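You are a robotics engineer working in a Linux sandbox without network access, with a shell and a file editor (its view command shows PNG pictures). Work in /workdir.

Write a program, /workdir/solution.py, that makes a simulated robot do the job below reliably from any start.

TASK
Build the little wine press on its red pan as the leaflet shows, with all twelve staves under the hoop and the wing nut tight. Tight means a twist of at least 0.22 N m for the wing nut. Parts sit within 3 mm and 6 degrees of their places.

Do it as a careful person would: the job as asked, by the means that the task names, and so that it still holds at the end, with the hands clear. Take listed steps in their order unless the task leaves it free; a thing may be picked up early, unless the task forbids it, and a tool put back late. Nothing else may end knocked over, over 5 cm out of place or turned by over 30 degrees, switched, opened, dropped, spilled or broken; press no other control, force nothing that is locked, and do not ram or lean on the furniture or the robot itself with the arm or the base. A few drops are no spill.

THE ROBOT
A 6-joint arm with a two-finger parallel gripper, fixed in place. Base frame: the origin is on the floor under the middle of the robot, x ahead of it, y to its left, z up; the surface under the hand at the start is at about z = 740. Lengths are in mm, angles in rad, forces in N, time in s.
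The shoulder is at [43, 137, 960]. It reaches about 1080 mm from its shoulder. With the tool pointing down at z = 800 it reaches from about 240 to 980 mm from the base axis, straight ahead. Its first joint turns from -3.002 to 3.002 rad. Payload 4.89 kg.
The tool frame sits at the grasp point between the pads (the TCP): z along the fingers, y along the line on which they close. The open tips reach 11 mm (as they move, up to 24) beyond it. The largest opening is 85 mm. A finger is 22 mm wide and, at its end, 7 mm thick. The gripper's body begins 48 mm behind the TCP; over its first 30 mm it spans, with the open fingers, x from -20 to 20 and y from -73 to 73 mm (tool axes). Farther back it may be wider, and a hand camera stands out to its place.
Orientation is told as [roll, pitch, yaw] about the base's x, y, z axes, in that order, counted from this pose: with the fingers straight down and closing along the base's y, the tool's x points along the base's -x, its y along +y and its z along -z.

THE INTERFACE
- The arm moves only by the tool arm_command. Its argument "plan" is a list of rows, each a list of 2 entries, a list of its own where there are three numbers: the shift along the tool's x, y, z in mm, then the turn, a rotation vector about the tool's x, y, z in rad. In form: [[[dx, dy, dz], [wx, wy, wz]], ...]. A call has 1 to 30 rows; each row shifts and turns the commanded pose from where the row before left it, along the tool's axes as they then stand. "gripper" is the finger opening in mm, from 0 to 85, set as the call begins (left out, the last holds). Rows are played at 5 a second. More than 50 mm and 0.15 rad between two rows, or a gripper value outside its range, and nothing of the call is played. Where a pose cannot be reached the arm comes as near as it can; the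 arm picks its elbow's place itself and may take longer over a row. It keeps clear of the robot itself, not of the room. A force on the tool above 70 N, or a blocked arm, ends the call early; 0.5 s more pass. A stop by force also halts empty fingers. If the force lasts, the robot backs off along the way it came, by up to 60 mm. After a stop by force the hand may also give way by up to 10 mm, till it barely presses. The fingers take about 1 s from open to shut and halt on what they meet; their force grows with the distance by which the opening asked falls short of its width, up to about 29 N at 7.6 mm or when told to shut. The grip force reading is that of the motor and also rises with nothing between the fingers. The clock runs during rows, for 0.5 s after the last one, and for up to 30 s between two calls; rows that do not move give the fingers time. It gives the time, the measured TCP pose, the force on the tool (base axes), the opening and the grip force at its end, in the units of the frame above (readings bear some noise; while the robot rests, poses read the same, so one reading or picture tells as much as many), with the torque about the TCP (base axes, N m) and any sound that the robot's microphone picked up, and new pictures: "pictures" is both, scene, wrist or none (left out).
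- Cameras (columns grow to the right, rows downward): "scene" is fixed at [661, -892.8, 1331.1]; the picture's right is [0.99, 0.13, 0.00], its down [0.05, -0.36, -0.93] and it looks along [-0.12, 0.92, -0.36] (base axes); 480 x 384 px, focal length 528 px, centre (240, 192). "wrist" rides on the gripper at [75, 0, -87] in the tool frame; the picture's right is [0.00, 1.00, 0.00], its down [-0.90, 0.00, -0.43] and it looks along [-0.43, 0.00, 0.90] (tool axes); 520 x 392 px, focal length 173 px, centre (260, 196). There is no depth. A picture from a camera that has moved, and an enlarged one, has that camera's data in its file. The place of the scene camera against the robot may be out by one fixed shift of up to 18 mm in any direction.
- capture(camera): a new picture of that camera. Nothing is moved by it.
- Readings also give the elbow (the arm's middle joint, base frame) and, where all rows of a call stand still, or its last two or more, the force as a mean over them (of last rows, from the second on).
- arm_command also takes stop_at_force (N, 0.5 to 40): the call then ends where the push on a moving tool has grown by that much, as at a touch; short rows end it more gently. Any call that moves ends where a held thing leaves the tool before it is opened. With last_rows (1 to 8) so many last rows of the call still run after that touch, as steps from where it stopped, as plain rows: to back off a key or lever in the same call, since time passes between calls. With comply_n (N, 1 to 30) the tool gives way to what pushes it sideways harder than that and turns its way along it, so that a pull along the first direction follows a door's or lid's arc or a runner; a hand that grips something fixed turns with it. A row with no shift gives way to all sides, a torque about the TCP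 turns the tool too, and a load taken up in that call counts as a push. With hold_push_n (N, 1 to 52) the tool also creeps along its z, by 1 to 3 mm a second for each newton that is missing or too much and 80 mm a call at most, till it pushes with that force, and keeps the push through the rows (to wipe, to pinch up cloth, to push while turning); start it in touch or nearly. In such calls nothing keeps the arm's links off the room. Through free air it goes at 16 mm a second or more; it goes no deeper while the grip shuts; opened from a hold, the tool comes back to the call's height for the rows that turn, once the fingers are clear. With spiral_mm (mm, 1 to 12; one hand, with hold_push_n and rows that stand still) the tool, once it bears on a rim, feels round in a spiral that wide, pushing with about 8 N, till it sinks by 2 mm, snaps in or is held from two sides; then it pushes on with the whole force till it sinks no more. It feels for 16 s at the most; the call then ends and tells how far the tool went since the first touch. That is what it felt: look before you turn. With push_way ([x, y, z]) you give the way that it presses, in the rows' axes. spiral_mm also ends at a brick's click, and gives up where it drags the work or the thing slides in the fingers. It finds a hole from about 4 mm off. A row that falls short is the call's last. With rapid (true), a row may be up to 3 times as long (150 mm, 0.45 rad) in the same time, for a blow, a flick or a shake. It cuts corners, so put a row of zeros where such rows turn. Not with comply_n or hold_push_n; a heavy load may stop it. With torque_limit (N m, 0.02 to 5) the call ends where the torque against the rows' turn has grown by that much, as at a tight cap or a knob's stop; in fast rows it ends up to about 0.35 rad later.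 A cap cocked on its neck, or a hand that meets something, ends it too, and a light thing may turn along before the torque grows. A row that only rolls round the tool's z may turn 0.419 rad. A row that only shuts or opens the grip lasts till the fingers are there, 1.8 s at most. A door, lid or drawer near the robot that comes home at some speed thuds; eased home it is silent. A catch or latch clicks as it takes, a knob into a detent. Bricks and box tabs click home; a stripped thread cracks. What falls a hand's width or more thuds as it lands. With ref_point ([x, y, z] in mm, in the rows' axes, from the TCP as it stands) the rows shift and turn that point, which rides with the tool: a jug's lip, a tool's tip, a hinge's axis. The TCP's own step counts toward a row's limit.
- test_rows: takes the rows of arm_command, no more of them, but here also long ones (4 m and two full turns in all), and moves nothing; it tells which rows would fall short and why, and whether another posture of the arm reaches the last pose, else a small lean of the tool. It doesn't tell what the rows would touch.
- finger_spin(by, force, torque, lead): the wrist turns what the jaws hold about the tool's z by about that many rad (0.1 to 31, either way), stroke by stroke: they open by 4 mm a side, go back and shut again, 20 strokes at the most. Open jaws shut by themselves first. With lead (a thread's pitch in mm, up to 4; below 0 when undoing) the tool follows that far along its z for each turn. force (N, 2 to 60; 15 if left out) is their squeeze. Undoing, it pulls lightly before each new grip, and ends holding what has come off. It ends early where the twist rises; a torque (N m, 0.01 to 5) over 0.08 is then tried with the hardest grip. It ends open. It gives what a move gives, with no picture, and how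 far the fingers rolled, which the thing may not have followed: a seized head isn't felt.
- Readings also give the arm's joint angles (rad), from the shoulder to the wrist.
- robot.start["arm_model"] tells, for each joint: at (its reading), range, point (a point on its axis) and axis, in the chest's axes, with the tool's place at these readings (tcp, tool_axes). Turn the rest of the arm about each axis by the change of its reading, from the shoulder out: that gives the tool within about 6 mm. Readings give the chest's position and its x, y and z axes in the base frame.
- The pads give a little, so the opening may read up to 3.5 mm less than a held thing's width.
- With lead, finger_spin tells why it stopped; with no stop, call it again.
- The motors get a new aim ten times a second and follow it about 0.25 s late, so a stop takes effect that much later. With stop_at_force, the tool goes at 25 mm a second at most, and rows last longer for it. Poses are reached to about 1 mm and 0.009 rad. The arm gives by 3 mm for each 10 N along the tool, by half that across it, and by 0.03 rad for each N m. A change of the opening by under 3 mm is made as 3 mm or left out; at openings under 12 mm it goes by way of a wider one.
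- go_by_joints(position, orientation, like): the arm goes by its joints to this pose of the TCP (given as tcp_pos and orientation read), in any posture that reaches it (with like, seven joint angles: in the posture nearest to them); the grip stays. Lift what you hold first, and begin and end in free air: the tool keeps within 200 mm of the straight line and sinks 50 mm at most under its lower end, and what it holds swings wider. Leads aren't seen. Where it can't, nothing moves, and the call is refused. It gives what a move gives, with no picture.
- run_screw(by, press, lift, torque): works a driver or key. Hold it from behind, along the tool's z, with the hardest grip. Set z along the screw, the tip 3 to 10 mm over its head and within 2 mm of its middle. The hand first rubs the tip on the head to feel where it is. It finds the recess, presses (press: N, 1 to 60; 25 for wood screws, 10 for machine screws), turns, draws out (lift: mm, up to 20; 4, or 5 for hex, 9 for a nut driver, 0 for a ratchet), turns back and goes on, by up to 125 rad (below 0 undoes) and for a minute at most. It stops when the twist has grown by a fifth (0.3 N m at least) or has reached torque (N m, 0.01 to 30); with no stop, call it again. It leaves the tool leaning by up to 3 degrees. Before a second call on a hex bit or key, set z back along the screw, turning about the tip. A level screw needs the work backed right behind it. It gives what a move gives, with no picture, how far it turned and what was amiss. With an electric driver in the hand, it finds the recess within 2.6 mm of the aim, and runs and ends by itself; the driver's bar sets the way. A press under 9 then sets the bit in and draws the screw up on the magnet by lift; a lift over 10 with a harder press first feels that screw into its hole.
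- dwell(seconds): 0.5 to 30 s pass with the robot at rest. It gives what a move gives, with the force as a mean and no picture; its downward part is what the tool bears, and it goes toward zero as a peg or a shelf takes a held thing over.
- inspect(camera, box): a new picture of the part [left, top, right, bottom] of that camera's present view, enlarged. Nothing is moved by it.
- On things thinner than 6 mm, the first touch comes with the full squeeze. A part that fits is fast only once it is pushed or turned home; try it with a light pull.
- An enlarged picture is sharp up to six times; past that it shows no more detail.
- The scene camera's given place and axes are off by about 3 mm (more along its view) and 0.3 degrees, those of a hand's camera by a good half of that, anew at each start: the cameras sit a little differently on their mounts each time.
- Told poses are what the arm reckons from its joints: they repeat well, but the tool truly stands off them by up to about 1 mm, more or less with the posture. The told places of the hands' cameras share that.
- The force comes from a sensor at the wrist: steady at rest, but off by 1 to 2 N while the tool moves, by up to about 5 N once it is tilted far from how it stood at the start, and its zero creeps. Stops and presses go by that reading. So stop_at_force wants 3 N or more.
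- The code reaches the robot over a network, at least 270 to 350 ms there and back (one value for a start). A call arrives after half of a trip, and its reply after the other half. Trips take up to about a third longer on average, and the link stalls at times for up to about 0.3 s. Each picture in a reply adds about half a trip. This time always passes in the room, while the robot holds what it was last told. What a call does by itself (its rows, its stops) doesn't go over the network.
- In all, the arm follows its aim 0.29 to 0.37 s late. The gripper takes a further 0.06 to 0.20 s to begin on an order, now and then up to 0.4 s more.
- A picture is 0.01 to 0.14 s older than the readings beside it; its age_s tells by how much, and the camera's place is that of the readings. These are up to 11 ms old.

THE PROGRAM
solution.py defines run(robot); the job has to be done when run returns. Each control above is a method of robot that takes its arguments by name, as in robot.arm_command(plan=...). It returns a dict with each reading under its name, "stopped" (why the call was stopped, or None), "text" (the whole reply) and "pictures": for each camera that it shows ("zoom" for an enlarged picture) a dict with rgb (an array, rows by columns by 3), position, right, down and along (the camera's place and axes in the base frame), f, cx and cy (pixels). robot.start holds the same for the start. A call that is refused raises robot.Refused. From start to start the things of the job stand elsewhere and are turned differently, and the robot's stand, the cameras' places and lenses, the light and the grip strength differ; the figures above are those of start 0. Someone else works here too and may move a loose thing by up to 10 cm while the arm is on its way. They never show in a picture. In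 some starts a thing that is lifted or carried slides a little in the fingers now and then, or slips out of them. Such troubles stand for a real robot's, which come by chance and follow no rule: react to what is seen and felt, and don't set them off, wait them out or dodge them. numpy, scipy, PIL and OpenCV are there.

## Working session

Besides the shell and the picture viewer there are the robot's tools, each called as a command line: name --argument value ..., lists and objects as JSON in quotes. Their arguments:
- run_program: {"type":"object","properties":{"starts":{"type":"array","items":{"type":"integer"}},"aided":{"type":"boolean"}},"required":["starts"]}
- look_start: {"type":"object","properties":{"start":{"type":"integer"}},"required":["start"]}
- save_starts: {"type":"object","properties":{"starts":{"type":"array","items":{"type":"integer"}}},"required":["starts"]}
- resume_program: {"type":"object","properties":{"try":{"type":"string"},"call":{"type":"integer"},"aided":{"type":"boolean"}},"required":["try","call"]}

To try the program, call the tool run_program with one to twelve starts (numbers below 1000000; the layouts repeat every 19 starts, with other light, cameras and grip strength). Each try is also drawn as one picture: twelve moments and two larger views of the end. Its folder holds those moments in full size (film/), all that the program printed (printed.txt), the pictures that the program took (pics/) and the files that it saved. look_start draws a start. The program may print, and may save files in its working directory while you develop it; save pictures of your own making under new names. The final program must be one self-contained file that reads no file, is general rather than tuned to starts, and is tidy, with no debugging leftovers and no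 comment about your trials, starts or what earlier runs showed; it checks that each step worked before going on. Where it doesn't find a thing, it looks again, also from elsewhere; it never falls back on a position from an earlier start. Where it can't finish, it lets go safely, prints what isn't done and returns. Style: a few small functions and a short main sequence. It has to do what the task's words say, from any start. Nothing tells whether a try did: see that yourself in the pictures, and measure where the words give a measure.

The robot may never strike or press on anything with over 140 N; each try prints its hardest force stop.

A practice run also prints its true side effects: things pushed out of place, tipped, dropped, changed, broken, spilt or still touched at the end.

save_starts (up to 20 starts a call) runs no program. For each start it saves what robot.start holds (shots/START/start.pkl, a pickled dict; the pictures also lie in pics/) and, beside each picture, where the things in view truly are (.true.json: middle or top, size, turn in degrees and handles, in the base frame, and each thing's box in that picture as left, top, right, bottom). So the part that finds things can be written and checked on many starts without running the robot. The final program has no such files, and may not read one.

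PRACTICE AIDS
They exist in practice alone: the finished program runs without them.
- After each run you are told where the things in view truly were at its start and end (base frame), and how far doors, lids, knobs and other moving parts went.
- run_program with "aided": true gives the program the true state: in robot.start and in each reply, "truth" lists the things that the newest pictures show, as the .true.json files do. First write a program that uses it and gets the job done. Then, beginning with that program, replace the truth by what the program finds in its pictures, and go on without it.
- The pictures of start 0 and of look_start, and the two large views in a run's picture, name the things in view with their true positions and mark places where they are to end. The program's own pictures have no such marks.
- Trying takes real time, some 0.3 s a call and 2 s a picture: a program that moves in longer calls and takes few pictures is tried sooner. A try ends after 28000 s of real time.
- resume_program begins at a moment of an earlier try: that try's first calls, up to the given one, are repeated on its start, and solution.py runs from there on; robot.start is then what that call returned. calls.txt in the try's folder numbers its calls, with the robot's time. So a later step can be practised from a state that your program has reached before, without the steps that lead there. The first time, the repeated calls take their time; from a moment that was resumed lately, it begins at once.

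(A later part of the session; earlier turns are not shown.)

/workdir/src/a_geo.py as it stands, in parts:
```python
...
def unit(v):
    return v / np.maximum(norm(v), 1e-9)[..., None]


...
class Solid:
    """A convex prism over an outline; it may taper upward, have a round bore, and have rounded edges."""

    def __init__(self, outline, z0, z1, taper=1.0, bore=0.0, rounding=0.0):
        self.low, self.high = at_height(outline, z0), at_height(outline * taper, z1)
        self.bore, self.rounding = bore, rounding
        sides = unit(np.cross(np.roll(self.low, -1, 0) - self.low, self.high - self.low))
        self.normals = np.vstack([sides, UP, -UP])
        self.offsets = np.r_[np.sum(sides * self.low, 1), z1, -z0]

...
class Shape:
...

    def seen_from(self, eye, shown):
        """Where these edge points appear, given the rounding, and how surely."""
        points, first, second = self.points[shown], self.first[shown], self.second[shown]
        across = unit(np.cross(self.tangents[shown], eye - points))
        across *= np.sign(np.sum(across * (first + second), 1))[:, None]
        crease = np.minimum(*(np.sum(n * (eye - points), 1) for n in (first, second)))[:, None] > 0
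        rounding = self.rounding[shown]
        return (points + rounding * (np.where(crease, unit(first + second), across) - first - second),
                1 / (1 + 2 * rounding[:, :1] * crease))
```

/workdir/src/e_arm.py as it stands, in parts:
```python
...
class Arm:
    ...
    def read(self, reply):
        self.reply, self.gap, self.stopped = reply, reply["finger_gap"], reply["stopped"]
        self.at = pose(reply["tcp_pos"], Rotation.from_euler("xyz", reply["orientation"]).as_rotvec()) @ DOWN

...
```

```bash
cd /workdir; cat src/g_bench.py src/h_plan.py src/i_work.py dev/x_a.py
```

```text
# ---------------------------------------------------------------- what stands on the table

class Thing:
    """A part, where it is, and the share of its edges that were seen there."""

    def __init__(self, kind, T, share=1.0):
        self.kind, self.T, self.share = kind, T, share

    @property
    def middle(self):
        return apply(self.T, self.kind.shape.middle)

    @property
    def points(self):
        return apply(self.T, self.kind.shape.points)


class Bench:
    """The pan, the boards and sockets that the parts come on, the loose parts, and those that are in place."""

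    def __init__(self, pan, views):
        self.pan, self.table = pan, pan[2, 3]
        self.boards, self.sockets, self.loose, self.built = [], [], [], []
        ring = apply(pan, at_height(circle(135, 60), 0))
        self.wood = np.median([c for v in views for c in v.colours(v.project(ring)[0][None])[0][v.shows(ring)]], 0)

    def bodies(self, without=None):
        """Shape and pose of everything that stands on the table or its boards."""
        things = [(thing.kind.shape, thing.T) for thing in self.loose + self.built if thing is not without]
        return things + [(PAN_BODY, self.pan)] + [(SOCKET, T) for T in self.sockets]

    def is_plausible(self, thing, views, without=None):
        """Whether the part has its colour there, and takes up no room that another thing has."""
        shape = thing.kind.shape
        core = apply(thing.T, shape.points - 2 * unit(shape.first + shape.second))
        for other, T in self.bodies(without):
            apart = norm(thing.middle - apply(T, other.middle))
            if other is shape and apart < 15 or apart < 200 and other.holds(apply(inv(T), core)).mean() > 0.1:
                return False
        return thing.kind.tint(*(colour_of(shape, thing.T, views, self.bodies(without)) + 1) / self.wood)

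    def search(self, edges, kind, rests, count, without=None):
        """The likeliest places of a part in the pictures, the best first."""
        poses = kind.lying((self.table, self.table + BOARD_THICKNESS), rests)
        peaks = (Thing(kind, T) for _, T in edges.search(kind.shape, poses, 12 * count))
        peaks = itertools.islice((thing for thing in peaks if self.is_plausible(thing, edges.views, without)), count)
        found = [Thing(kind, *fit(kind.shape, thing.T, edges.views, self.bodies(without), SETTLED, 9)) for thing in peaks]
        return sorted(found, key=lambda thing: -thing.share)

    def find_boards(self, views):
        edges = EdgeMap(views, self.pan[:2, 3] - 650, self.pan[:2, 3] + 650, 4)
        poses = [flat(0, 0, self.table, yaw) for yaw in np.arange(0, np.pi, 0.03)]
        found = [fit(BOARD, T, views, (), LEVEL, 8) for _, T in edges.search(BOARD, poses, 12)]
        for T, share in sorted(found, key=lambda item: -item[1]):
            if len(self.boards) < 2 and all(norm(T[:3, 3] - other[:3, 3]) > 260 for other in self.boards):
                self.boards.append(T); print("board", T[:3,3].round(), round(share,2))
        racks = [fit(RACK, T, views, (), LEVEL, 8) for T in both(self.boards, spins(2))]
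        rack, share = max(racks, key=lambda item: item[1]); print("racks", [round(float(r[1]),2) for r in racks], [(inv(T)@rack)[:3,3].round(1) for T in self.boards])
        self.sockets = [rack @ pose((x, y, 52.5)) for x, y in RACK_PLACES]
        self.loose += [Thing(STAVE, T, share) for T in self.sockets]

    def find_parts(self, views):
        edges = EdgeMap(views, self.pan[:2, 3] - 650, self.pan[:2, 3] + 650, 2)
        for kind, count, rests in ((HOOP, 1, 1), (MOON, 2, 1), (PLATE, 1, 1), (NUT, 1, 3), (WASHER, 1, 1), (BLOCK, 2, 1)):
            found = self.search(edges, kind, rests, 6 * count)
            self.loose += itertools.islice((thing for thing in found if self.is_plausible(thing, views)), count)
            print(kind.name, [(round(float(t.share),2), (colour_of(kind.shape,t.T,views)/self.wood).round(2).tolist(), t in self.loose) for t in found if t in self.loose or self.is_plausible(t, views)][:count+1])


SETTLED = (5, 5, 5, 0.25, 0.25, 0.3)


class Relief:
    """How high things stand over the table, in cells of 1 mm, as they are and grown sideways by some margins."""

    def __init__(self, bench, without=None):
        self.low, self.maps = bench.pan[:2, 3] - 800, {0: np.full((1600, 1600), bench.table, np.float32)}
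        bodies = bench.bodies(without) + [(BOARD, T) for T in bench.boards]
        solids = [(apply(T, np.vstack([s.low, s.high])), s, T) for shape, T in bodies for s in shape.solids]
        for corners, solid, T in sorted(solids, key=lambda item: item[0][:, 2].max()):
            outlines = [cv2.convexHull(self.cells(corners))]
            if solid.bore > 20:
                outlines.append(self.cells(apply(T, at_height(circle(solid.bore), 0))))
            cv2.fillPoly(self.maps[0], outlines, float(corners[:, 2].max()))

    def cells(self, points):
        return np.int32(np.clip(np.round(points[:, :2] - self.low), 0, 1599))

    def room(self, points, margin):
        """How far the points could sink before one comes within the margin of something."""
        if margin not in self.maps:
            self.maps[margin] = cv2.dilate(self.maps[0], np.ones((2 * margin + 1,) * 2, np.uint8))
        x, y = self.cells(points).T
        return np.min(points[:, 2] - self.maps[margin][y, x])


# ---------------------------------------------------------------- choosing grips

SLACK = 5.0
BALL = 70 * unit(np.array([p for p in itertools.product((-2, -1, 0, 1, 2), repeat=3) if p[2] <= 0 and 2 in np.abs(p)], float))


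@functools.lru_cache(None)
def hand_points(*gaps):
    """Points over the hand's surface at these openings; all but the fingertips keep some room round them."""
    points = []
    for gap in gaps:
        for x0, x1, y0, y1, z0, z1 in hand_boxes(gap):
            room, step = (0, 4) if z1 > fingertip(gap) - 10 else (3, 9)
            axes = [np.linspace(a - room, b + room, int((b - a) / step) + 2) for a, b in ((x0, x1), (y0, y1), (z0, z1))]
            grid = np.stack(np.meshgrid(*axes), -1).reshape(-1, 3)
            points.append(grid[np.any((grid == grid.min(0)) | (grid == grid.max(0)), 1)])
    return np.vstack(points)


def link_points(reach, T):
    return (reach.links(T)[:, None] + BALL).reshape(-1, 3)


def way_in(T):
    """The direction nearest to straight down in which open jaws can go over a part."""
    return unit(T[2, 1] * T[:3, 1] - UP)


def pose_cost(reach, relief, T, gaps, bound):
    """How awkward and how cramped a pose of the hand is; infinite where it cannot be taken."""
    cost = 0.5 * angle(T[:3, 2], -UP)
    if cost > min(bound, 0.62) or not (reach.allows(T) and reach.allows(moved(T, 45 * UP))):
        return np.inf
    cost += 0.02 * reach.roll(T) ** 2
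    points = apply(T, hand_points(*gaps))
    if cost > bound or relief.room(points, 1) < 0.7 or relief.room(link_points(reach, T), 12) < 10:
        return np.inf
    if relief.room(points - 25 * way_in(T), 1) < 0.7:
        return np.inf
    return cost + sum(price for margin, price in ((3, 0.5), (6, 0.2), (12, 0.05)) if relief.room(points, margin) < 0.7)


class Plan:
    """A grip with the tool's pose on the part, the part's pose as the grip sees it, and the same where it goes."""

    def __init__(self, cost, grip, start, goal):
        self.cost, self.grip, self.start, self.goal = cost, grip, start, goal
        self.tool = start @ grip.tool


def choose(reach, relief, thing, goals):
    """The best plan for bringing a part to one of the goals, or None."""
    def cheapest(poses, grip, gaps, bound):
        best = (np.inf, None)
        for T in poses:
            best = min(best, (pose_cost(reach, relief, T @ grip.tool, gaps, min(bound, best[0])), T), key=lambda item: item[0])
        return best

    best, starts, ends = None, both([thing.T], thing.kind.twins), both(goals, thing.kind.twins)
    for grip in thing.kind.grips:
        bound = (best.cost if best else 9.0) - grip.cost
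        first, start = cheapest(starts, grip, (grip.width, min(OPEN, grip.width + 2 * SLACK)), bound)
        second, goal = cheapest(ends, grip, (grip.width, grip.width + SLACK), bound - first)
        if first + second < bound:
            best = Plan(grip.cost + first + second, grip, start, goal)
    return best


# ---------------------------------------------------------------- handling parts

class Mishap(Exception):
    """A part is not where it was thought to be, so the step begins anew."""


def say(arm, *items):
    print("%4.0f" % arm.reply["time"], *(np.round(i, 2) if isinstance(i, (float, np.ndarray)) else i for i in items))


def offset(A, B):
    """How far B is from A, in mm and degrees along A's axes."""
    D = inv(A) @ B
    return np.r_[D[:3, 3], np.degrees(turn_of(D))].round(1).tolist()


IN_HAND = (2, 0.3, 3, 0.03, 0.1, 0.02)
NEARLY = (1.5, 1.5, 0.5, 1e-4, 1e-4, 0.01)


class Worker:
    """Finds, takes and sets down parts."""

    def __init__(self, arm, bench):
        self.arm, self.bench, self.load, self.held = arm, bench, None, None

    def travel(self, goal, **options):
        """Goes up, over everything on the way, and down to the goal."""
        arm, relief = self.arm, Relief(self.bench, self.load)
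        body = hand_points(round(arm.gap))
        if self.load:
            body = np.vstack([body, apply(self.held, self.load.kind.shape.points)])
        path = [arm.aim] + arm.reach.between(arm.aim, goal)
        needs = []
        for T in path:
            points = np.vstack([apply(T, body), link_points(arm.reach, T)])
            needs.append(T[2, 3] - min(0, relief.room(points, 25) - 20, points[:, 2].min() - self.bench.table - 65))
        needs = ndimage.maximum_filter1d(needs, 3)
        heights = np.minimum(np.maximum.accumulate(needs), np.maximum.accumulate(needs[::-1])[::-1])
        path = [arm.reach.tool_pose(np.r_[T[:2, 3], z], T[:3, 2], arm.reach.roll(T)) for T, z in zip(path, heights)]
        if not arm.follow(path + [goal], **options):
            raise Mishap(arm.stopped)

    def examine(self, thing, roll):
        """Looks at a part from two sides and brings its pose up to date. Gives the pictures."""
        arm, views = self.arm, []
        top = np.r_[thing.middle[:2], self.bench.table + 190]
        for side in ((-95, -30, 0), (10, 30, 0)):
            T = arm.reach.tool_pose(top, -UP, roll)
            sight = top + T[:3, :3] @ side - T[:3, 2] * (top[2] - thing.middle[2]) + thing.middle - top
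            self.travel(arm.reach.tool_pose(sight, T[:3, 2], roll), gripper=OPEN)
            views.append(arm.look(thing.middle + (thing.kind.shape.radius + 15) * np.vstack([np.eye(3), -np.eye(3)])))
        T, thing.share = fit(thing.kind.shape, thing.T, views, self.bench.bodies(thing), SETTLED, 6, 60)
        say(arm, "seen", thing.kind.name, thing.share, offset(thing.T, T))
        thing.T = T
        return views

    def pick(self, thing, goals):
        """Takes the part so that it can be set down at one of the goals. Gives that goal."""
        arm, bench, shape = self.arm, self.bench, thing.kind.shape
        plan = choose(arm.reach, Relief(bench, thing), thing, goals)
        views = self.examine(thing, arm.reach.roll(plan.tool) if plan else 0.0)
        plan = choose(arm.reach, Relief(bench, thing), thing, goals)
        say(arm, "plan", plan.cost, "width", plan.grip.width, "tilt", np.degrees(angle(plan.tool[:3, 2], -UP)), "roll", arm.reach.roll(plan.tool), arm.reach.roll(plan.goal @ plan.grip.tool))
        self.travel(moved(plan.tool, -45 * way_in(plan.tool)), gripper=min(OPEN, plan.grip.width + 2 * SLACK))
        views.append(arm.look(thing.points))
        T, share = fit(shape, plan.start, views, bench.bodies(thing), SETTLED, 2.5)
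        say(arm, "last", share, fit(shape, T, views[-1:], bench.bodies(thing), FIXED, 1.5, 1)[1], offset(plan.start, T))
        thing.T, tool = T, T @ plan.grip.tool
        arm.line(moved(tool, -30 * way_in(tool)))
        if not arm.line(tool, 8, stop_at_force=8):
            say(arm, "touched", offset(tool, arm.at))
        arm.jaws(0)
        self.load, self.held = thing, inv(plan.grip.tool) @ np.eye(4)
        self.held = pose((inv(arm.at) @ tool)[:3, 3] * [1, 0, 1]) @ self.held
        say(arm, "grip", arm.gap, arm.reply["grip_force"], arm.reply["ft_force"], offset(tool, arm.at))
        arm.line(moved(tool, 30 * UP), 10)
        self.check_load()
        return plan.goal

    def check_load(self, around=()):
        """Brings the pose of the part in the fingers up to date. Gives the picture."""
        arm, shape = self.arm, self.load.kind.shape
        view = arm.look(np.vstack([apply(arm.at @ self.held, shape.points), *around]))
        T, share = fit(shape, arm.at @ self.held, [view], self.bench.bodies(self.load), IN_HAND, 4, frame=arm.at)
        say(arm, "held", share, "gap", arm.gap, offset(np.eye(4), inv(arm.at) @ T @ inv(self.held)), arm.reply["ft_force"])
        self.held = inv(arm.at) @ T
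        return view

    def line_up(self, place, height):
        """Holds the part at this height over its place on the pan, by what a picture shows of both."""
        arm, bench = self.arm, self.bench
        view = self.check_load([apply(bench.pan, at_height(circle(72), POCKET_TOP))])
        blockers = [(t.kind.shape, t.T) for t in bench.built] + [(self.load.kind.shape, arm.at @ self.held)]
        pan, share = fit(PAN, bench.pan, [view], blockers, NEARLY, 2.5)
        say(arm, "pan", share, offset(bench.pan, pan))
        tool = pan @ place @ inv(self.held)
        arm.line(moved(tool, height * UP))
        return tool

    def put(self, goal, heights):
        arm, bench = self.arm, self.bench
        place = inv(bench.pan) @ goal
        tool = goal @ inv(self.held)
        self.travel(moved(tool, heights[0] * UP))
        for height in heights:
            if not arm.line(moved(tool, height * UP), 10, stop_at_force=6):
                say(arm, "bumped", offset(tool, arm.at))
            tool = self.line_up(place, height)
        say(arm, "above", (arm.at - tool)[:3, 3])
        arm.line(moved(tool, -4 * UP), 4, stop_at_force=6)
        say(arm, "down", (arm.at - tool)[:3, 3], arm.reply["ft_force"], bool(arm.stopped))
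        if (arm.at - tool)[2, 3] > 3:
            arm.send([arm.aim] * 10, hold_push_n=10, spiral_mm=3, push_way=(-arm.aim[2, :3]).tolist())
            arm.aim = arm.at
            say(arm, "spiral", (arm.at - tool)[:3, 3], arm.reply["ft_force"], arm.stopped)
        self.let_go()

    def let_go(self):
        arm, thing = self.arm, self.load
        thing.T, self.load = arm.at @ self.held, None
        arm.jaws(arm.gap + SLACK + 1.5)
        arm.line(moved(arm.aim, -45 * way_in(arm.aim)), 10)
        view = arm.look(thing.points)
        T, share = fit(thing.kind.shape, thing.T, [view], self.bench.bodies(thing), (2, 2, 0.5, 0.02, 0.02, 0.1), 3)
        say(arm, "lies", share, offset(self.bench.pan, T))
        thing.T = T


def survey(arm, pan):
    """Pictures of the table on both sides of the pan."""
    radius, azimuth, views = norm((pan[:3, 3] - arm.reach.shoulder)[:2]), azimuth_of(arm, pan), []
    arm.line(moved(arm.aim, (TABLE + HIGH - arm.aim[2, 3]) * UP), 40)
    for k in range(-4, 5):
        arm.follow(arm.reach.between(arm.aim, around(arm, radius + (60, 220)[k % 2], azimuth + 0.2 * k)))
        views.append(arm.look(window=AHEAD))
    return views

def run(robot):
    import pickle
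    arm = Arm(robot)
    pan = find_pan(arm)
    pickle.dump((pan, arm.mount), open('pan.pkl','wb'))
    views = survey(arm, pan)
    bench = Bench(pan, views); bench.find_boards(views); bench.find_parts(views)
    w = Worker(arm, bench)
    steps = [(MOON, flat(0,0,FLOOR,y), (112, 21)) for y in (0, np.pi)]
    steps += [(BLOCK, flat(x,0,FLOOR+36.8), (12,)) for x in (-26.5, 26.5)]
    steps += [(PLATE, flat(0,0,FLOOR+45.8), (66,))]
    steps += [(STAVE, flat(0,0,0,k*np.pi/6) @ pose((60,0,FLOOR+42.5)), (92, 20)) for k in range(3)]
    for kind, place, heights in steps:
        thing = next(t for t in bench.loose if t.kind is kind)
        goal = w.pick(thing, [pan @ place])
        w.put(goal, heights)
        bench.loose.remove(thing); bench.built.append(thing)
```

```bash
cd /workdir; cat dev/lib.py dev/dims.py dev/build.sh dev/mont.py; cat tmp/t.py; cat runs/013_start38/printed.txt; ls runs runs/013_start38 runs/013_start38/pics | head -120
```

```text
import sys,glob,pickle,json,time;sys.path.insert(0,'/workdir/dev')
import viz;from mont import mont
for _f in sorted(glob.glob('/workdir/src/*.py')): exec(compile(open(_f).read(),_f,'exec'))
def overlay(shape,T,v,bl=(),im=None,col=(0,255,0)):
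    if im is None: im=cv2.resize(np.uint8(np.clip(v.image[...,::-1]*1.2,0,255)),None,fx=2,fy=2,interpolation=cv2.INTER_CUBIC)
    sh=visible_edges(shape,T,v,bl)
    for p in v.project(apply(T,shape.seen_from(apply(inv(T),v.camera[:3,3]),sh)[0]))[0]: cv2.circle(im,tuple(np.int32((p*2+0.5)*8)),10,col,-1,cv2.LINE_AA,3)
    return im
def truth(s):
    return json.load(open(f'/workdir/shots/{s%19}/pics/000_scene.true.json'))['things']
def true_pan(s):
    t=truth(s)[0];y=np.radians(t['yaw']);return flat(t['centre'][0]-15*np.sin(y),t['centre'][1]+15*np.cos(y),740,y)
class FakeRobot:
    def __init__(s,n): s.start=pickle.load(open(f'/workdir/shots/{n}/start.pkl','rb'))
_CAM=None
def pic_view(f,mount=np.eye(4),gap=85):
    "view from a saved picture; the hand's pose comes from the start picture's camera seat"
    import os
    p=viz.load(f); v=View(p,np.eye(4))
    R=np.array([[0,1,0],[-0.9032,0,-0.4292],[-0.4292,0,0.9032]]).T
    C=np.eye(4);C[:3,:3]=Rotation.from_matrix(R).as_matrix();C[:3,3]=(75,0,-86.2)
    return View(p,mount,(hand_shape(gap),v.told@inv(C)))
def survey_data(d):
    "pan, views of a survey run"
    import os
    fs=sorted(glob.glob(d+'/pics/*zoom.png'))
    pan,mount=pickle.load(open(d+'/pan.pkl','rb'))
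    cal=[pic_view(f) for f in fs[-18:-12]]
    pan,sh=fit(PAN,pan,cal,spread=UPRIGHT+SEAT,reach=8,trials=60); mount=inv(cal[0].told)@cal[0].camera
    vs=[pic_view(f,mount) for f in fs[-12:]]; wide=vs.pop(6)
    return pan,vs,wide
def ortho(vs,low,high,z=750,res=1.0):
    x,y=np.arange(low[0],high[0],res),np.arange(low[1],high[1],res)
    P=np.dstack([*np.meshgrid(x,y),np.full((len(y),len(x)),z)]); out=np.zeros(P.shape,np.float32); best=np.full(P.shape[:2],1e9)
    for v in vs:
        px=v.project(P)[0]; d=norm(P[...,:2]-v.camera[:2,3]); ok=v.covers(px)&(v.colours(px,v.open)>.5)&(d<best)
        out[ok]=v.colours(px)[ok]; best[ok]=d[ok]
    return np.ascontiguousarray(np.uint8(np.clip(out[...,::-1],0,255)))
def fitdims(make,p,sets,iters=3,sig=1.0):
    "sets: list of [T, views, spread, blockers]; p: dict of dimensions"
    p=dict(p); keys=list(p)
    for it in range(iters):
        S=make(**p); D=[]
        for k in keys:
            for e in (0.01,-0.01):
                S2=make(**{**p,k:p[k]+e})
                if len(S2.points)==len(S.points): D.append((S2,e)); break
            else: D.append((S,1)); print('count changes',k)
        H=np.eye(len(keys))/sig**2; g=np.zeros(len(keys)); shares=[]
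        for st in sets:
            T,vs,spread,bl=st
            T,sh=fit(S,T,vs,bl,spread=spread,reach=2,trials=1); st[0]=T; shares.append(round(float(sh),2))
            A=[];b=[]
            for v in vs:
                shown=visible_edges(S,T,v,bl); e=edge_rows(S,T,v,bl,1.5,pose(apply(T,S.middle)))
                if e is None: continue
                rows,off,stg,px=e
                bel=stg*np.exp(-0.5*(off/np.maximum(0.5,0.6*px))**2); j=bel.argmax(1); w=np.sqrt(bel.max(1)/(bel.max(1)+0.3))
                eye=apply(inv(T),v.camera[:3,3]); J=np.einsum('knj,nj->nk',np.array([(S2.seen_from(eye,shown)[0]-S.seen_from(eye,shown)[0])/e for S2,e in D])@T[:3,:3].T,rows[:,:3])
                A.append(np.c_[J,rows[:,:len(spread)]]*w[:,None]); b.append(off[np.arange(len(j)),j]*w)
            A=np.vstack(A);b=np.concatenate(b);n=len(keys)
            N=A.T@A; N[n:,n:]+=np.diag(1/np.array(spread,float)**2); r=A.T@b
            K=N[:n,n:]@np.linalg.inv(N[n:,n:]); H+=N[:n,:n]-K@N[n:,:n]; g+=r[:n]-K@r[n:]
        d=np.linalg.solve(H,g)
        for k,x in zip(keys,d): p[k]+=x
        print({k:round(float(v),2) for k,v in p.items()},shares)
    return p
#!/bin/sh
# usage: dev/build.sh [extra files]  -> solution.py
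cd /workdir; cat src/*.py "$@" > solution.py; python3 -m py_compile solution.py && wc -l solution.py
import cv2,numpy as np,glob,sys,os
def mont(files,cols,scale=1.0,out='/workdir/tmp/a.png',size=None):
    I=[]
    for f in files:
        im=cv2.imread(f) if isinstance(f,str) else f
        if size is None: size=(im.shape[1],im.shape[0])
        s=min(size[0]/im.shape[1],size[1]/im.shape[0])*scale
        im=cv2.resize(im,None,fx=s,fy=s,interpolation=cv2.INTER_CUBIC if s>1 else cv2.INTER_AREA)
        c=np.zeros((int(size[1]*scale)+2,int(size[0]*scale)+2,3),np.uint8); c[:im.shape[0],:im.shape[1]]=im
        if isinstance(f,str): cv2.putText(c,os.path.basename(f)[:-4],(3,14),0,0.5,(0,255,255),1)
        I.append(c)
    while len(I)%cols: I.append(I[0]*0)
    cv2.imwrite(out,np.vstack([np.hstack(I[i:i+cols]) for i in range(0,len(I),cols)]))
if __name__=='__main__':
    mont(sys.argv[3:],int(sys.argv[1]),float(sys.argv[2]))
exec(open('/workdir/dev/lib.py').read()); exec(open('/workdir/dev/dims.py').read())
d='runs/013_start38'; pan,mount=pickle.load(open(d+'/pan.pkl','rb'))
fs=sorted(glob.glob(d+'/pics/*zoom.png'))
V=lambda i,g=85:pic_view(fs[i],mount,g)
z=pan[2,3]
sets=[]
for i,xy in ((49,(307,564)),(56,(264,613)),(63,(356,607))):
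    vs=[V(i),V(i+1),V(i+2,22)]
    best=max((fit(STAVE.shape,flat(*t['centre'][:2],z+52.5,np.radians(41)),vs,[(SOCKET,flat(*t['centre'][:2],z+52.5,np.radians(41)))],LEVEL,4) for t in truth(0)[1:13] if norm(t['centre'][:2]-vs[2].blockers[0][1][:2,3])<10),key=lambda a:a[1])
    print(best[0][:3,3],best[1]); sets.append([best[0],vs,(3,3,3,.05,.05,.1),[(SOCKET,best[0])]])
for r in (0,1,1.5,2,2.5):
    S=Shape([box(-6,6,-12,12,-42.5,42.5,r)])
    print(r,[(lambda f:(offset(T,f[0]),round(float(f[1]),2)))(fit(S,T,vs,bl,SETTLED,4)) for T,vs,sp,bl in sets])
mk=lambda a,b,r:Shape([box(-a,a,-b,b,-42.5,42.5,r)])
p=fitdims(mk,dict(a=6,b=12,r=1.5),sets,4); print([s[0][2,3]-z for s in sets])
mk2=lambda a,b,h:Shape([box(-a,a,-b,b,-42.5,h)])
s2=[[s[0],s[1],(1,1,.01,.001,.001,.02),[(STAVE.shape,s[0])]] for s in sets]
p2=fitdims(mk2,dict(a=9.6,b=15.6,h=-26.5),s2,4)
ims=[overlay(mk2(**p2),s2[0][0],v,s2[0][3],overlay(mk(**p),sets[0][0],v,sets[0][3]),(255,0,0)) for v in sets[0][1]]
mont(ims,3,0.45)pan? [501. 444. 737.] 0.86
pan [500.76 444.98 738.33] 0.79 [0.09 0.39 0.45]
late [1.1 1.  0.3] [ 0.003 -0.     0.005]
off [1.1 0.8 0.3] [ 0.002 -0.     0.005]
late [ 0.8 -1.2  0. ] [ 0.002 -0.003 -0.003]
off [ 0.6 -1.2  0.1] [ 0.002 -0.002 -0.003]
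late [ 0.3 -0.2 -1.3] [-0.002 -0.003 -0.001]
off [ 0.  -0.5 -1.4] [-0.002 -0.001  0.001]
board [247. 641. 738.] 0.61
board [669. 209. 738.] 0.51
racks [0.44, 0.14, 0.07, 0.09] [array([-2.1,  1.2, -0. ]), array([ 48.2, 603.2,  -0. ])]
hoop [(0.68, [0.61, 0.73, 0.9], True), (0.24, [0.69, 0.72, 0.78], False)]
half-moon board [(0.58, [0.67, 0.64, 0.69], True), (0.58, [0.69, 0.71, 0.82], True), (0.27, [0.89, 0.86, 0.67], False)]
red plate [(0.63, [0.81, 0.57, 0.65], True), (0.25, [0.67, 0.57, 0.49], False)]
wing nut [(0.61, [0.69, 0.83, 1.06], True), (0.38, [0.87, 0.95, 1.13], False)]
brass washer [(0.73, [1.19, 1.24, 0.79], True), (0.37, [0.64, 0.8, 1.01], False)]
pale block [(0.65, [1.28, 1.47, 1.57], True), (0.59, [1.35, 1.59, 1.81], True), (0.41, [1.38, 1.57, 1.69], False)]
late [-1.   0.4  1.8] [ 0.     0.002 -0.004]
off [-1.1  0.5  1.7] [ 0.     0.002 -0.003]
 110 seen half-moon board 0.81 [0.2, 0.7, -2.3, 2.0, 0.3, 0.1]
 110 plan 0.53 width 72 tilt 6.88 roll -0.81 -0.12
 113 last 0.81 0.81 [0.1, -0.1, 0.2, -0.3, -0.0, 0.0]
 119 grip 72.0 29.6 [0.1, 0.3, 1.1] [-0.1, 0.5, -0.6, -0.0, -0.0, 0.0]
 121 held 0.77 gap 72.0 [-0.2, 0.4, -0.1, -1.0, -0.6, -0.5] [0.1, -0.6, -0.3]
 127 held 0.85 gap 72.0 [-1.0, 0.1, -0.0, 0.3, 1.4, 0.2] [0.8, -0.2, 0.3]
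 127 pan 0.88 [0.1, -0.2, 0.5, 0.0, -0.0, 0.0]
 133 held 0.85 gap 72.0 [0.2, 0.1, 0.1, 0.1, 0.4, 0.1] [-0.3, 0.1, 0.5]
 133 pan 0.88 [0.3, 0.1, 0.7, -0.0, 0.0, 0.0]
 135 above [ 0.36  0.88 21.36]
 138 down [ 0.16  0.78 -0.14] [0.1, -0.3, 1.9] True
 141 lies 0.83 [0.6, 0.9, 35.3, 0.1, -0.0, -0.3]
late [ 1.5 -0.2  0.6] [-0.002 -0.001  0.004]
off [ 1.5 -0.1  0.5] [ 0.    -0.001  0.004]
 150 seen half-moon board 0.79 [-0.7, 0.5, 2.5, -0.6, -2.5, 0.8]
 150 plan 0.54 width 72 tilt 8.24 roll -0.74 -0.1
 153 last 0.79 0.79 [-0.0, 0.1, -0.3, 0.2, 0.1, 0.0]
 158 grip 72.0 28.8 [-0.3, 0.4, 1.2] [0.1, 0.1, -0.7, 0.1, 0.2, 0.2]
 160 held 0.84 gap 72.0 [-0.5, 0.3, 0.5, -0.6, -0.1, -0.5] [-0.2, 0.4, -1.3]
 166 held 0.78 gap 72.0 [-0.0, 0.2, 0.4, -0.2, -0.1, -0.1] [-0.2, 0.9, 0.3]
 166 pan 0.9 [0.3, -0.2, 0.2, 0.0, 0.0, 0.1]
 172 held 0.76 gap 72.0 [0.5, -0.1, -0.2, 0.6, -0.4, 0.3] [0.6, 0.4, -0.2]
 172 pan 0.84 [0.1, 0.2, 0.5, 0.0, 0.0, 0.0]
 174 above [-0.61  0.32 21.02]
 177 down [ 0.29  0.12 -0.98] [0.2, 0.0, 0.8] True
 181 lies 0.82 [0.2, 1.3, 34.3, -0.1, -0.2, -179.8]
 188 seen pale block 0.65 [-1.4, 0.2, -1.5, -0.4, 5.3, 0.2]
 188 plan 0.92 width 66 tilt 12.53 roll 1.03 -1.85
late [ 0.4  0.7 -1.2] [0.003 0.004 0.   ]
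off [ 0.3  0.6 -1.5] [0.003 0.004 0.   ]
 193 last 0.64 0.75 [-0.8, -0.2, 0.4, -0.2, 4.9, 0.2]
 199 grip 66.1 29.4 [-0.1, 0.5, 3.9] [-0.0, -0.3, 0.0, -0.2, 0.1, 0.3]
 201 held 0.77 gap 66.1 [-2.2, 0.2, 1.4, -0.6, 1.8, -0.9] [-0.1, 0.1, 0.2]
 211 held 0.8 gap 66.1 [-0.2, -0.0, 0.2, 0.5, -1.5, 0.0] [-1.0, -0.5, 0.3]
 211 pan 0.82 [0.2, 0.6, 0.5, -0.0, 0.0, 0.0]
 213 above [-0.35  0.18 11.69]
 215 down [-0.15 -0.02 -1.61] [0.9, 0.4, 0.5] True
 219 lies 0.73 [-27.2, 0.6, 70.5, -1.0, 0.5, 179.0]
 229 seen pale block 0.72 [-0.9, -0.3, -4.3, -0.5, 4.0, 0.5]
 229 plan 0.55 width 66 tilt 4.49 roll 0.23 1.56
 232 last 0.72 0.72 [-0.5, -0.0, 0.8, 0.8, 4.2, -0.2]
late [ 1.1  0.2 -1.1] [-0.002  0.006 -0.005]
off [ 1.   0.2 -1.3] [-0.002  0.006 -0.005]
 239 grip 66.1 29.2 [1.1, 0.1, 3.5] [0.9, 0.3, -1.5, -0.1, 0.3, -0.3]
 240 held 0.81 gap 66.1 [-2.2, 0.2, 1.5, -0.9, 2.4, -0.8] [-0.3, 0.5, 0.0]
 247 held 0.81 gap 66.1 [0.5, -0.1, -0.3, 0.9, -0.3, 0.6] [-0.4, 0.4, 0.9]
 247 pan 0.9 [-0.3, 0.1, 0.6, 0.0, 0.0, 0.0]
late [-1.2 -0.9  0.6] [0.002 0.001 0.008]
off [-1.  -0.7  0.5] [0.002 0.001 0.008]
 250 above [ 0.12 -1.31 11.73]
 252 down [ 0.02  0.39 -2.27] [0.0, -0.5, 2.2] True
 256 lies 0.74 [27.1, -0.6, 70.0, 0.1, 0.1, -0.1]
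late [-0.5  1.6 -1.5] [ 0.    -0.001 -0.006]
off [-0.3  1.7 -1.3] [ 0.    -0.001 -0.006]
 266 seen red plate 0.78 [0.3, -0.5, -0.2, -0.1, -1.0, 0.3]
 266 plan 0.25 width 30 tilt 0.1 roll 0.08 -0.11
 270 last 0.79 0.79 [-0.0, 0.1, -0.1, 0.0, -0.1, 1.0]
 275 grip 28.8 29.6 [-0.8, -0.1, 1.6] [-1.0, 0.6, -0.0, -0.1, 0.0, 0.2]
 277 held 0.85 gap 28.8 [0.2, 0.3, -0.2, -0.5, 0.1, 0.1] [0.6, -0.2, -3.6]
late [-1.6  0.7 -0.2] [ 0.001 -0.004  0.002]
off [-1.5  0.4 -0.3] [ 0.001 -0.004  0.002]
 284 held 0.79 gap 28.8 [-0.6, 0.1, -0.1, 0.3, 0.1, 0.0] [0.5, 0.1, -2.5]
 284 pan 0.87 [-0.0, 0.0, 0.3, 0.0, -0.0, 0.0]
 286 above [-3.00e-02 -7.00e-02  6.57e+01]
 291 down [0.57 0.43 0.5 ] [-0.2, 0.1, -1.4] True
 295 lies 0.84 [0.3, -0.2, 81.6, 0.1, 0.1, -90.1]
late [0.3 2.8 0.2] [ 0.005  0.004 -0.006]
off [0.5 2.8 0.2] [ 0.005  0.004 -0.004]
 305 seen oak stave 0.59 [0.0, 0.8, -3.1, -0.0, 0.1, -2.0]
 305 plan 0.09 width 12 tilt 0.12 roll -1.31 -0.02
 309 last 0.66 0.81 [-0.2, -0.1, -1.6, 0.8, 0.1, 0.7]
 315 grip 12.0 29.3 [-0.2, 0.5, 1.1] [-0.9, -0.7, 0.3, -0.3, -0.2, -0.0]
 316 held 0.82 gap 12.0 [-0.3, 0.2, 0.0, -0.1, -0.6, 0.4] [-0.5, 0.1, 0.0]
late [-1.1  0.5  0.9] [-0.001  0.007 -0.004]
off [-1.2  0.4  0.9] [-0.001  0.007 -0.004]
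 323 held 0.82 gap 12.0 [-0.0, 0.1, 0.4, -0.3, 1.3, 0.0] [0.0, 0.2, 0.9]
 323 pan 0.85 [-0.0, 0.2, 0.3, 0.0, 0.0, -0.0]
 329 held 0.84 gap 12.0 [-0.4, 0.0, -0.1, 0.1, 1.9, -0.1] [0.5, -0.4, 1.2]
 329 pan 0.84 [0.0, -0.1, 0.6, -0.0, 0.0, 0.0]
 331 above [-3.700e-01  1.000e-02  1.985e+01]
 333 down [-0.57 -0.29  8.15] [-0.4, -0.6, 0.9] True
 351 spiral [ 3.03  0.41 -6.75] [-8.2, 3.0, 8.8] None
late [-1.2 -2.1  2.7] [ 0.011 -0.009  0.008]
off [-1.3 -2.1  2.6] [ 0.011 -0.009  0.008]
 357 lies 0.87 [60.0, -2.4, 71.4, 1.0, -0.6, 1.4]
late [ 0.1 -0.2  1.3] [-0.002  0.007  0.003]
off [-0.  -0.3  1.3] [-0.002  0.007  0.003]
 367 seen oak stave 0.6 [0.3, 1.1, -4.1, -0.8, 0.0, -1.6]
 367 plan 0.29 width 12 tilt 0.77 roll -1.21 -0.55
 371 last 0.67 0.8 [0.1, 0.0, 0.5, -1.0, 0.2, -0.5]
 377 grip 12.0 29.8 [-0.3, 0.3, 0.5] [0.0, 0.1, -0.3, -0.2, -0.2, -0.1]
 379 held 0.81 gap 12.0 [-0.4, 0.1, 0.6, -0.0, 0.4, 0.3] [0.4, 0.3, -1.4]
late [-0.5 -0.8  1.7] [-0.003 -0.005 -0.003]
off [-0.5 -0.4  1.7] [-0.005 -0.005 -0.005]
 385 held 0.72 gap 12.0 [-0.1, 0.3, 0.3, 0.0, -0.0, 0.4] [0.3, 0.3, 0.3]
 385 pan 0.86 [0.2, -0.2, 0.3, -0.0, 0.0, -0.0]
 391 held 0.84 gap 12.0 [0.6, 0.0, -0.5, -0.2, 1.9, -0.0] [0.7, 0.1, 1.0]
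 391 pan 0.82 [0.2, 0.1, 0.5, -0.0, 0.0, 0.0]
 392 above [ 0.24 -0.12 20.89]
 394 down [0.34 0.28 8.99] [0.0, -0.4, 0.9] True
 413 spiral [ 0.54  1.58 -6.21] [-2.0, -3.9, 9.6] None
late [-0.3  0.2  2.2] [ 0.002 -0.006  0.   ]
off [-0.3  0.2  2.4] [ 0.002 -0.006  0.   ]
 418 lies 0.86 [53.5, 28.7, 71.9, 1.4, 0.7, 30.1]
 426 seen oak stave 0.62 [0.3, 0.8, -4.6, -0.6, 0.0, -2.0]
 426 plan 0.3 width 12 tilt 0.56 roll -1.11 -1.12
 430 last 0.67 0.77 [0.1, 0.1, 0.7, -0.6, 0.2, -0.1]
 436 grip 12.0 29.9 [0.4, -0.5, 0.7] [-0.7, -0.7, -0.3, 0.0, -0.2, 0.0]
 438 held 0.81 gap 12.0 [-0.7, 0.1, 0.2, -0.2, 0.1, 0.3] [0.3, -0.3, 0.8]
 443 held 0.8 gap 12.0 [0.3, -0.1, 2.9, 0.5, -0.6, 0.2] [0.4, -0.2, 0.7]
 443 pan 0.85 [0.2, -0.3, 0.5, -0.0, 0.0, 0.0]
 448 held 0.8 gap 12.0 [0.2, 0.0, 0.1, -0.2, 0.3, 0.1] [-0.1, 0.6, 0.9]
 448 pan 0.82 [0.0, 0.2, 0.7, -0.0, 0.0, -0.0]
 450 above [-0.42  0.26 19.56]
 452 down [-0.12  1.06 -4.04] [0.7, 1.4, 1.3] False
 456 lies 0.86 [31.2, 52.2, 74.1, -0.3, -0.1, 60.5]
runs:
002_start1
003_start7
004_start2
005_start1
006_start3
006_start4
006_start5
007_start0
007_start1
007_start10
007_start2
007_start6
007_start7
007_start8
007_start9
008_start11
008_start12
008_start13
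008_start14
008_start15
008_start16
008_start17
008_start18
009_start20
010_start2
011_start0
011_start6
012_start19
012_start21
012_start22
012_start23
012_start24
012_start25
012_start26
012_start27
012_start28
012_start29
013_start38

runs/013_start38:
calls.txt
film
film.png
pan.pkl
pics
printed.txt
solution.py

runs/013_start38/pics:
000_scene.json
000_scene.png
000_wrist.json
000_wrist.png
001_zoom.json
001_zoom.png
002_zoom.json
002_zoom.png
006_zoom.json
006_zoom.png
009_zoom.json
009_zoom.png
011_zoom.json
011_zoom.png
014_zoom.json
014_zoom.png
017_zoom.json
017_zoom.png
019_zoom.json
019_zoom.png
025_zoom.json
025_zoom.png
027_zoom.json
027_zoom.png
030_zoom.json
030_zoom.png
032_zoom.json
032_zoom.png
035_zoom.json
035_zoom.png
038_zoom.json
038_zoom.png
042_zoom.json
042_zoom.png
044_zoom.json
044_zoom.png
048_zoom.json
048_zoom.png
053_zoom.json
053_zoom.png
056_zoom.json
056_zoom.png
058_zoom.json
058_zoom.png
065_zoom.json
065_zoom.png
068_zoom.json
068_zoom.png
072_zoom.json
072_zoom.png
078_zoom.json
078_zoom.png
082_zoom.json
082_zoom.png
084_zoom.json
084_zoom.png
086_zoom.json
086_zoom.png
092_zoom.json
092_zoom.png
096_zoom.json
096_zoom.png
099_zoom.json
099_zoom.png
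105_zoom.json
105_zoom.png
108_zoom.json
108_zoom.png
110_zoom.json
110_zoom.png
```

View /workdir/start0/pics/000_scene.png

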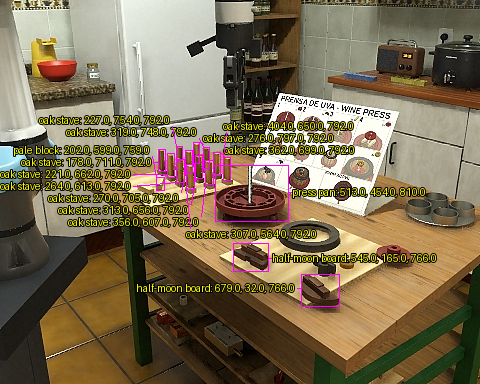

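```bash
cd /workdir; python3 - <<'E'
import re
p='src/a_geo.py'; s=open(p).read()
s=s.replace("rounding","chamfer").replace("and have rounded edges","and have chamfered edges")
old=s[s.index("    def seen_from"):]
new='''    def seen_from(self, eye, shown):
        """Where these edge points appear, given the chamfers, and how surely."""
        points, first, second, chamfer = (a[shown] for a in (self.points, self.first, self.second, self.chamfer))
        facing = [np.sum(n * unit(eye - points), 1)[:, None] for n in (first, second)]
        crease = np.minimum(*facing) > 0
        front, back = np.where(facing[0] > facing[1], first, second), np.where(facing[0] > facing[1], second, first)
        inward = np.where(crease, (first + second) / 2, np.where(sum(facing) > 0, front, back))
        return points - chamfer * inward, 1 / (1 + 2 * chamfer[:, :1] * crease)
'''
s=s.replace(old,new); open(p,'w').write(s)
E
sed -i 's/p=fitdims(mk,dict(a=6,b=12,r=1.5),sets,4)/p=fitdims(mk,dict(a=6,b=12,r=1.5),sets,4)/' tmp/t.py; time python3 tmp/t.py
```

```text
[305.47234037 565.51238131 790.83008064] 0.5966901295283564
[262.51512348 614.47325018 790.8293822 ] 0.6439006929950949
[219.82715446 663.21779441 790.82944166] 0.6190952870575108
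0 [([0.0, -0.0, -4.7, -0.9, 0.0, 0.4], 0.66), ([0.0, -0.0, -1.1, -0.3, -0.1, 0.2], 0.66), ([0.0, -0.1, -4.0, -0.1, -0.1, 0.3], 0.67)]
1 [([-0.0, -0.5, -2.6, 0.3, -0.2, 1.3], 0.74), ([-0.1, -0.6, -2.3, 0.1, -0.2, 0.8], 0.74), ([-0.0, -0.6, -2.8, -0.0, -0.2, 0.8], 0.73)]
1.5 [([-0.3, -1.7, -1.2, -0.3, 0.2, 1.9], 0.75), ([-0.3, -1.8, -0.8, -0.2, 0.0, 1.4], 0.79), ([-0.3, -1.8, -0.9, -0.4, 0.1, 1.4], 0.78)]
2 [([-0.3, -1.8, -0.7, -0.3, 0.1, 2.2], 0.77), ([-0.3, -1.9, -0.3, -0.2, -0.0, 1.8], 0.8), ([-0.3, -2.2, -0.6, -1.0, 0.2, 1.9], 0.77)]
2.5 [([-0.5, -2.4, -0.4, -1.5, 0.5, 3.0], 0.75), ([-0.4, -2.3, 0.1, -1.1, 0.2, 2.6], 0.77), ([-0.4, -2.4, -0.2, -1.2, 0.2, 2.8], 0.77)]
{'a': 5.92, 'b': 11.89, 'r': 1.33} [0.73, 0.8, 0.78]
{'a': 5.89, 'b': 11.84, 'r': 1.32} [0.75, 0.8, 0.79]
{'a': 5.87, 'b': 11.83, 'r': 1.3} [0.76, 0.8, 0.79]
{'a': 5.87, 'b': 11.82, 'r': 1.29} [0.76, 0.8, 0.79]
[np.float64(51.50393276358943), np.float64(51.95971637216553), np.float64(51.738456744786504)]
{'a': 9.58, 'b': 15.67, 'h': -26.72} [0.4, 0.43, 0.44]
{'a': 9.51, 'b': 15.68, 'h': -27.32} [0.41, 0.45, 0.45]
{'a': 9.42, 'b': 15.65, 'h': -27.77} [0.44, 0.46, 0.47]
{'a': 9.22, 'b': 15.6, 'h': -27.88} [0.47, 0.51, 0.5]
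real	0m2.193s
user	0m2.046s
sys	0m0.165s
```

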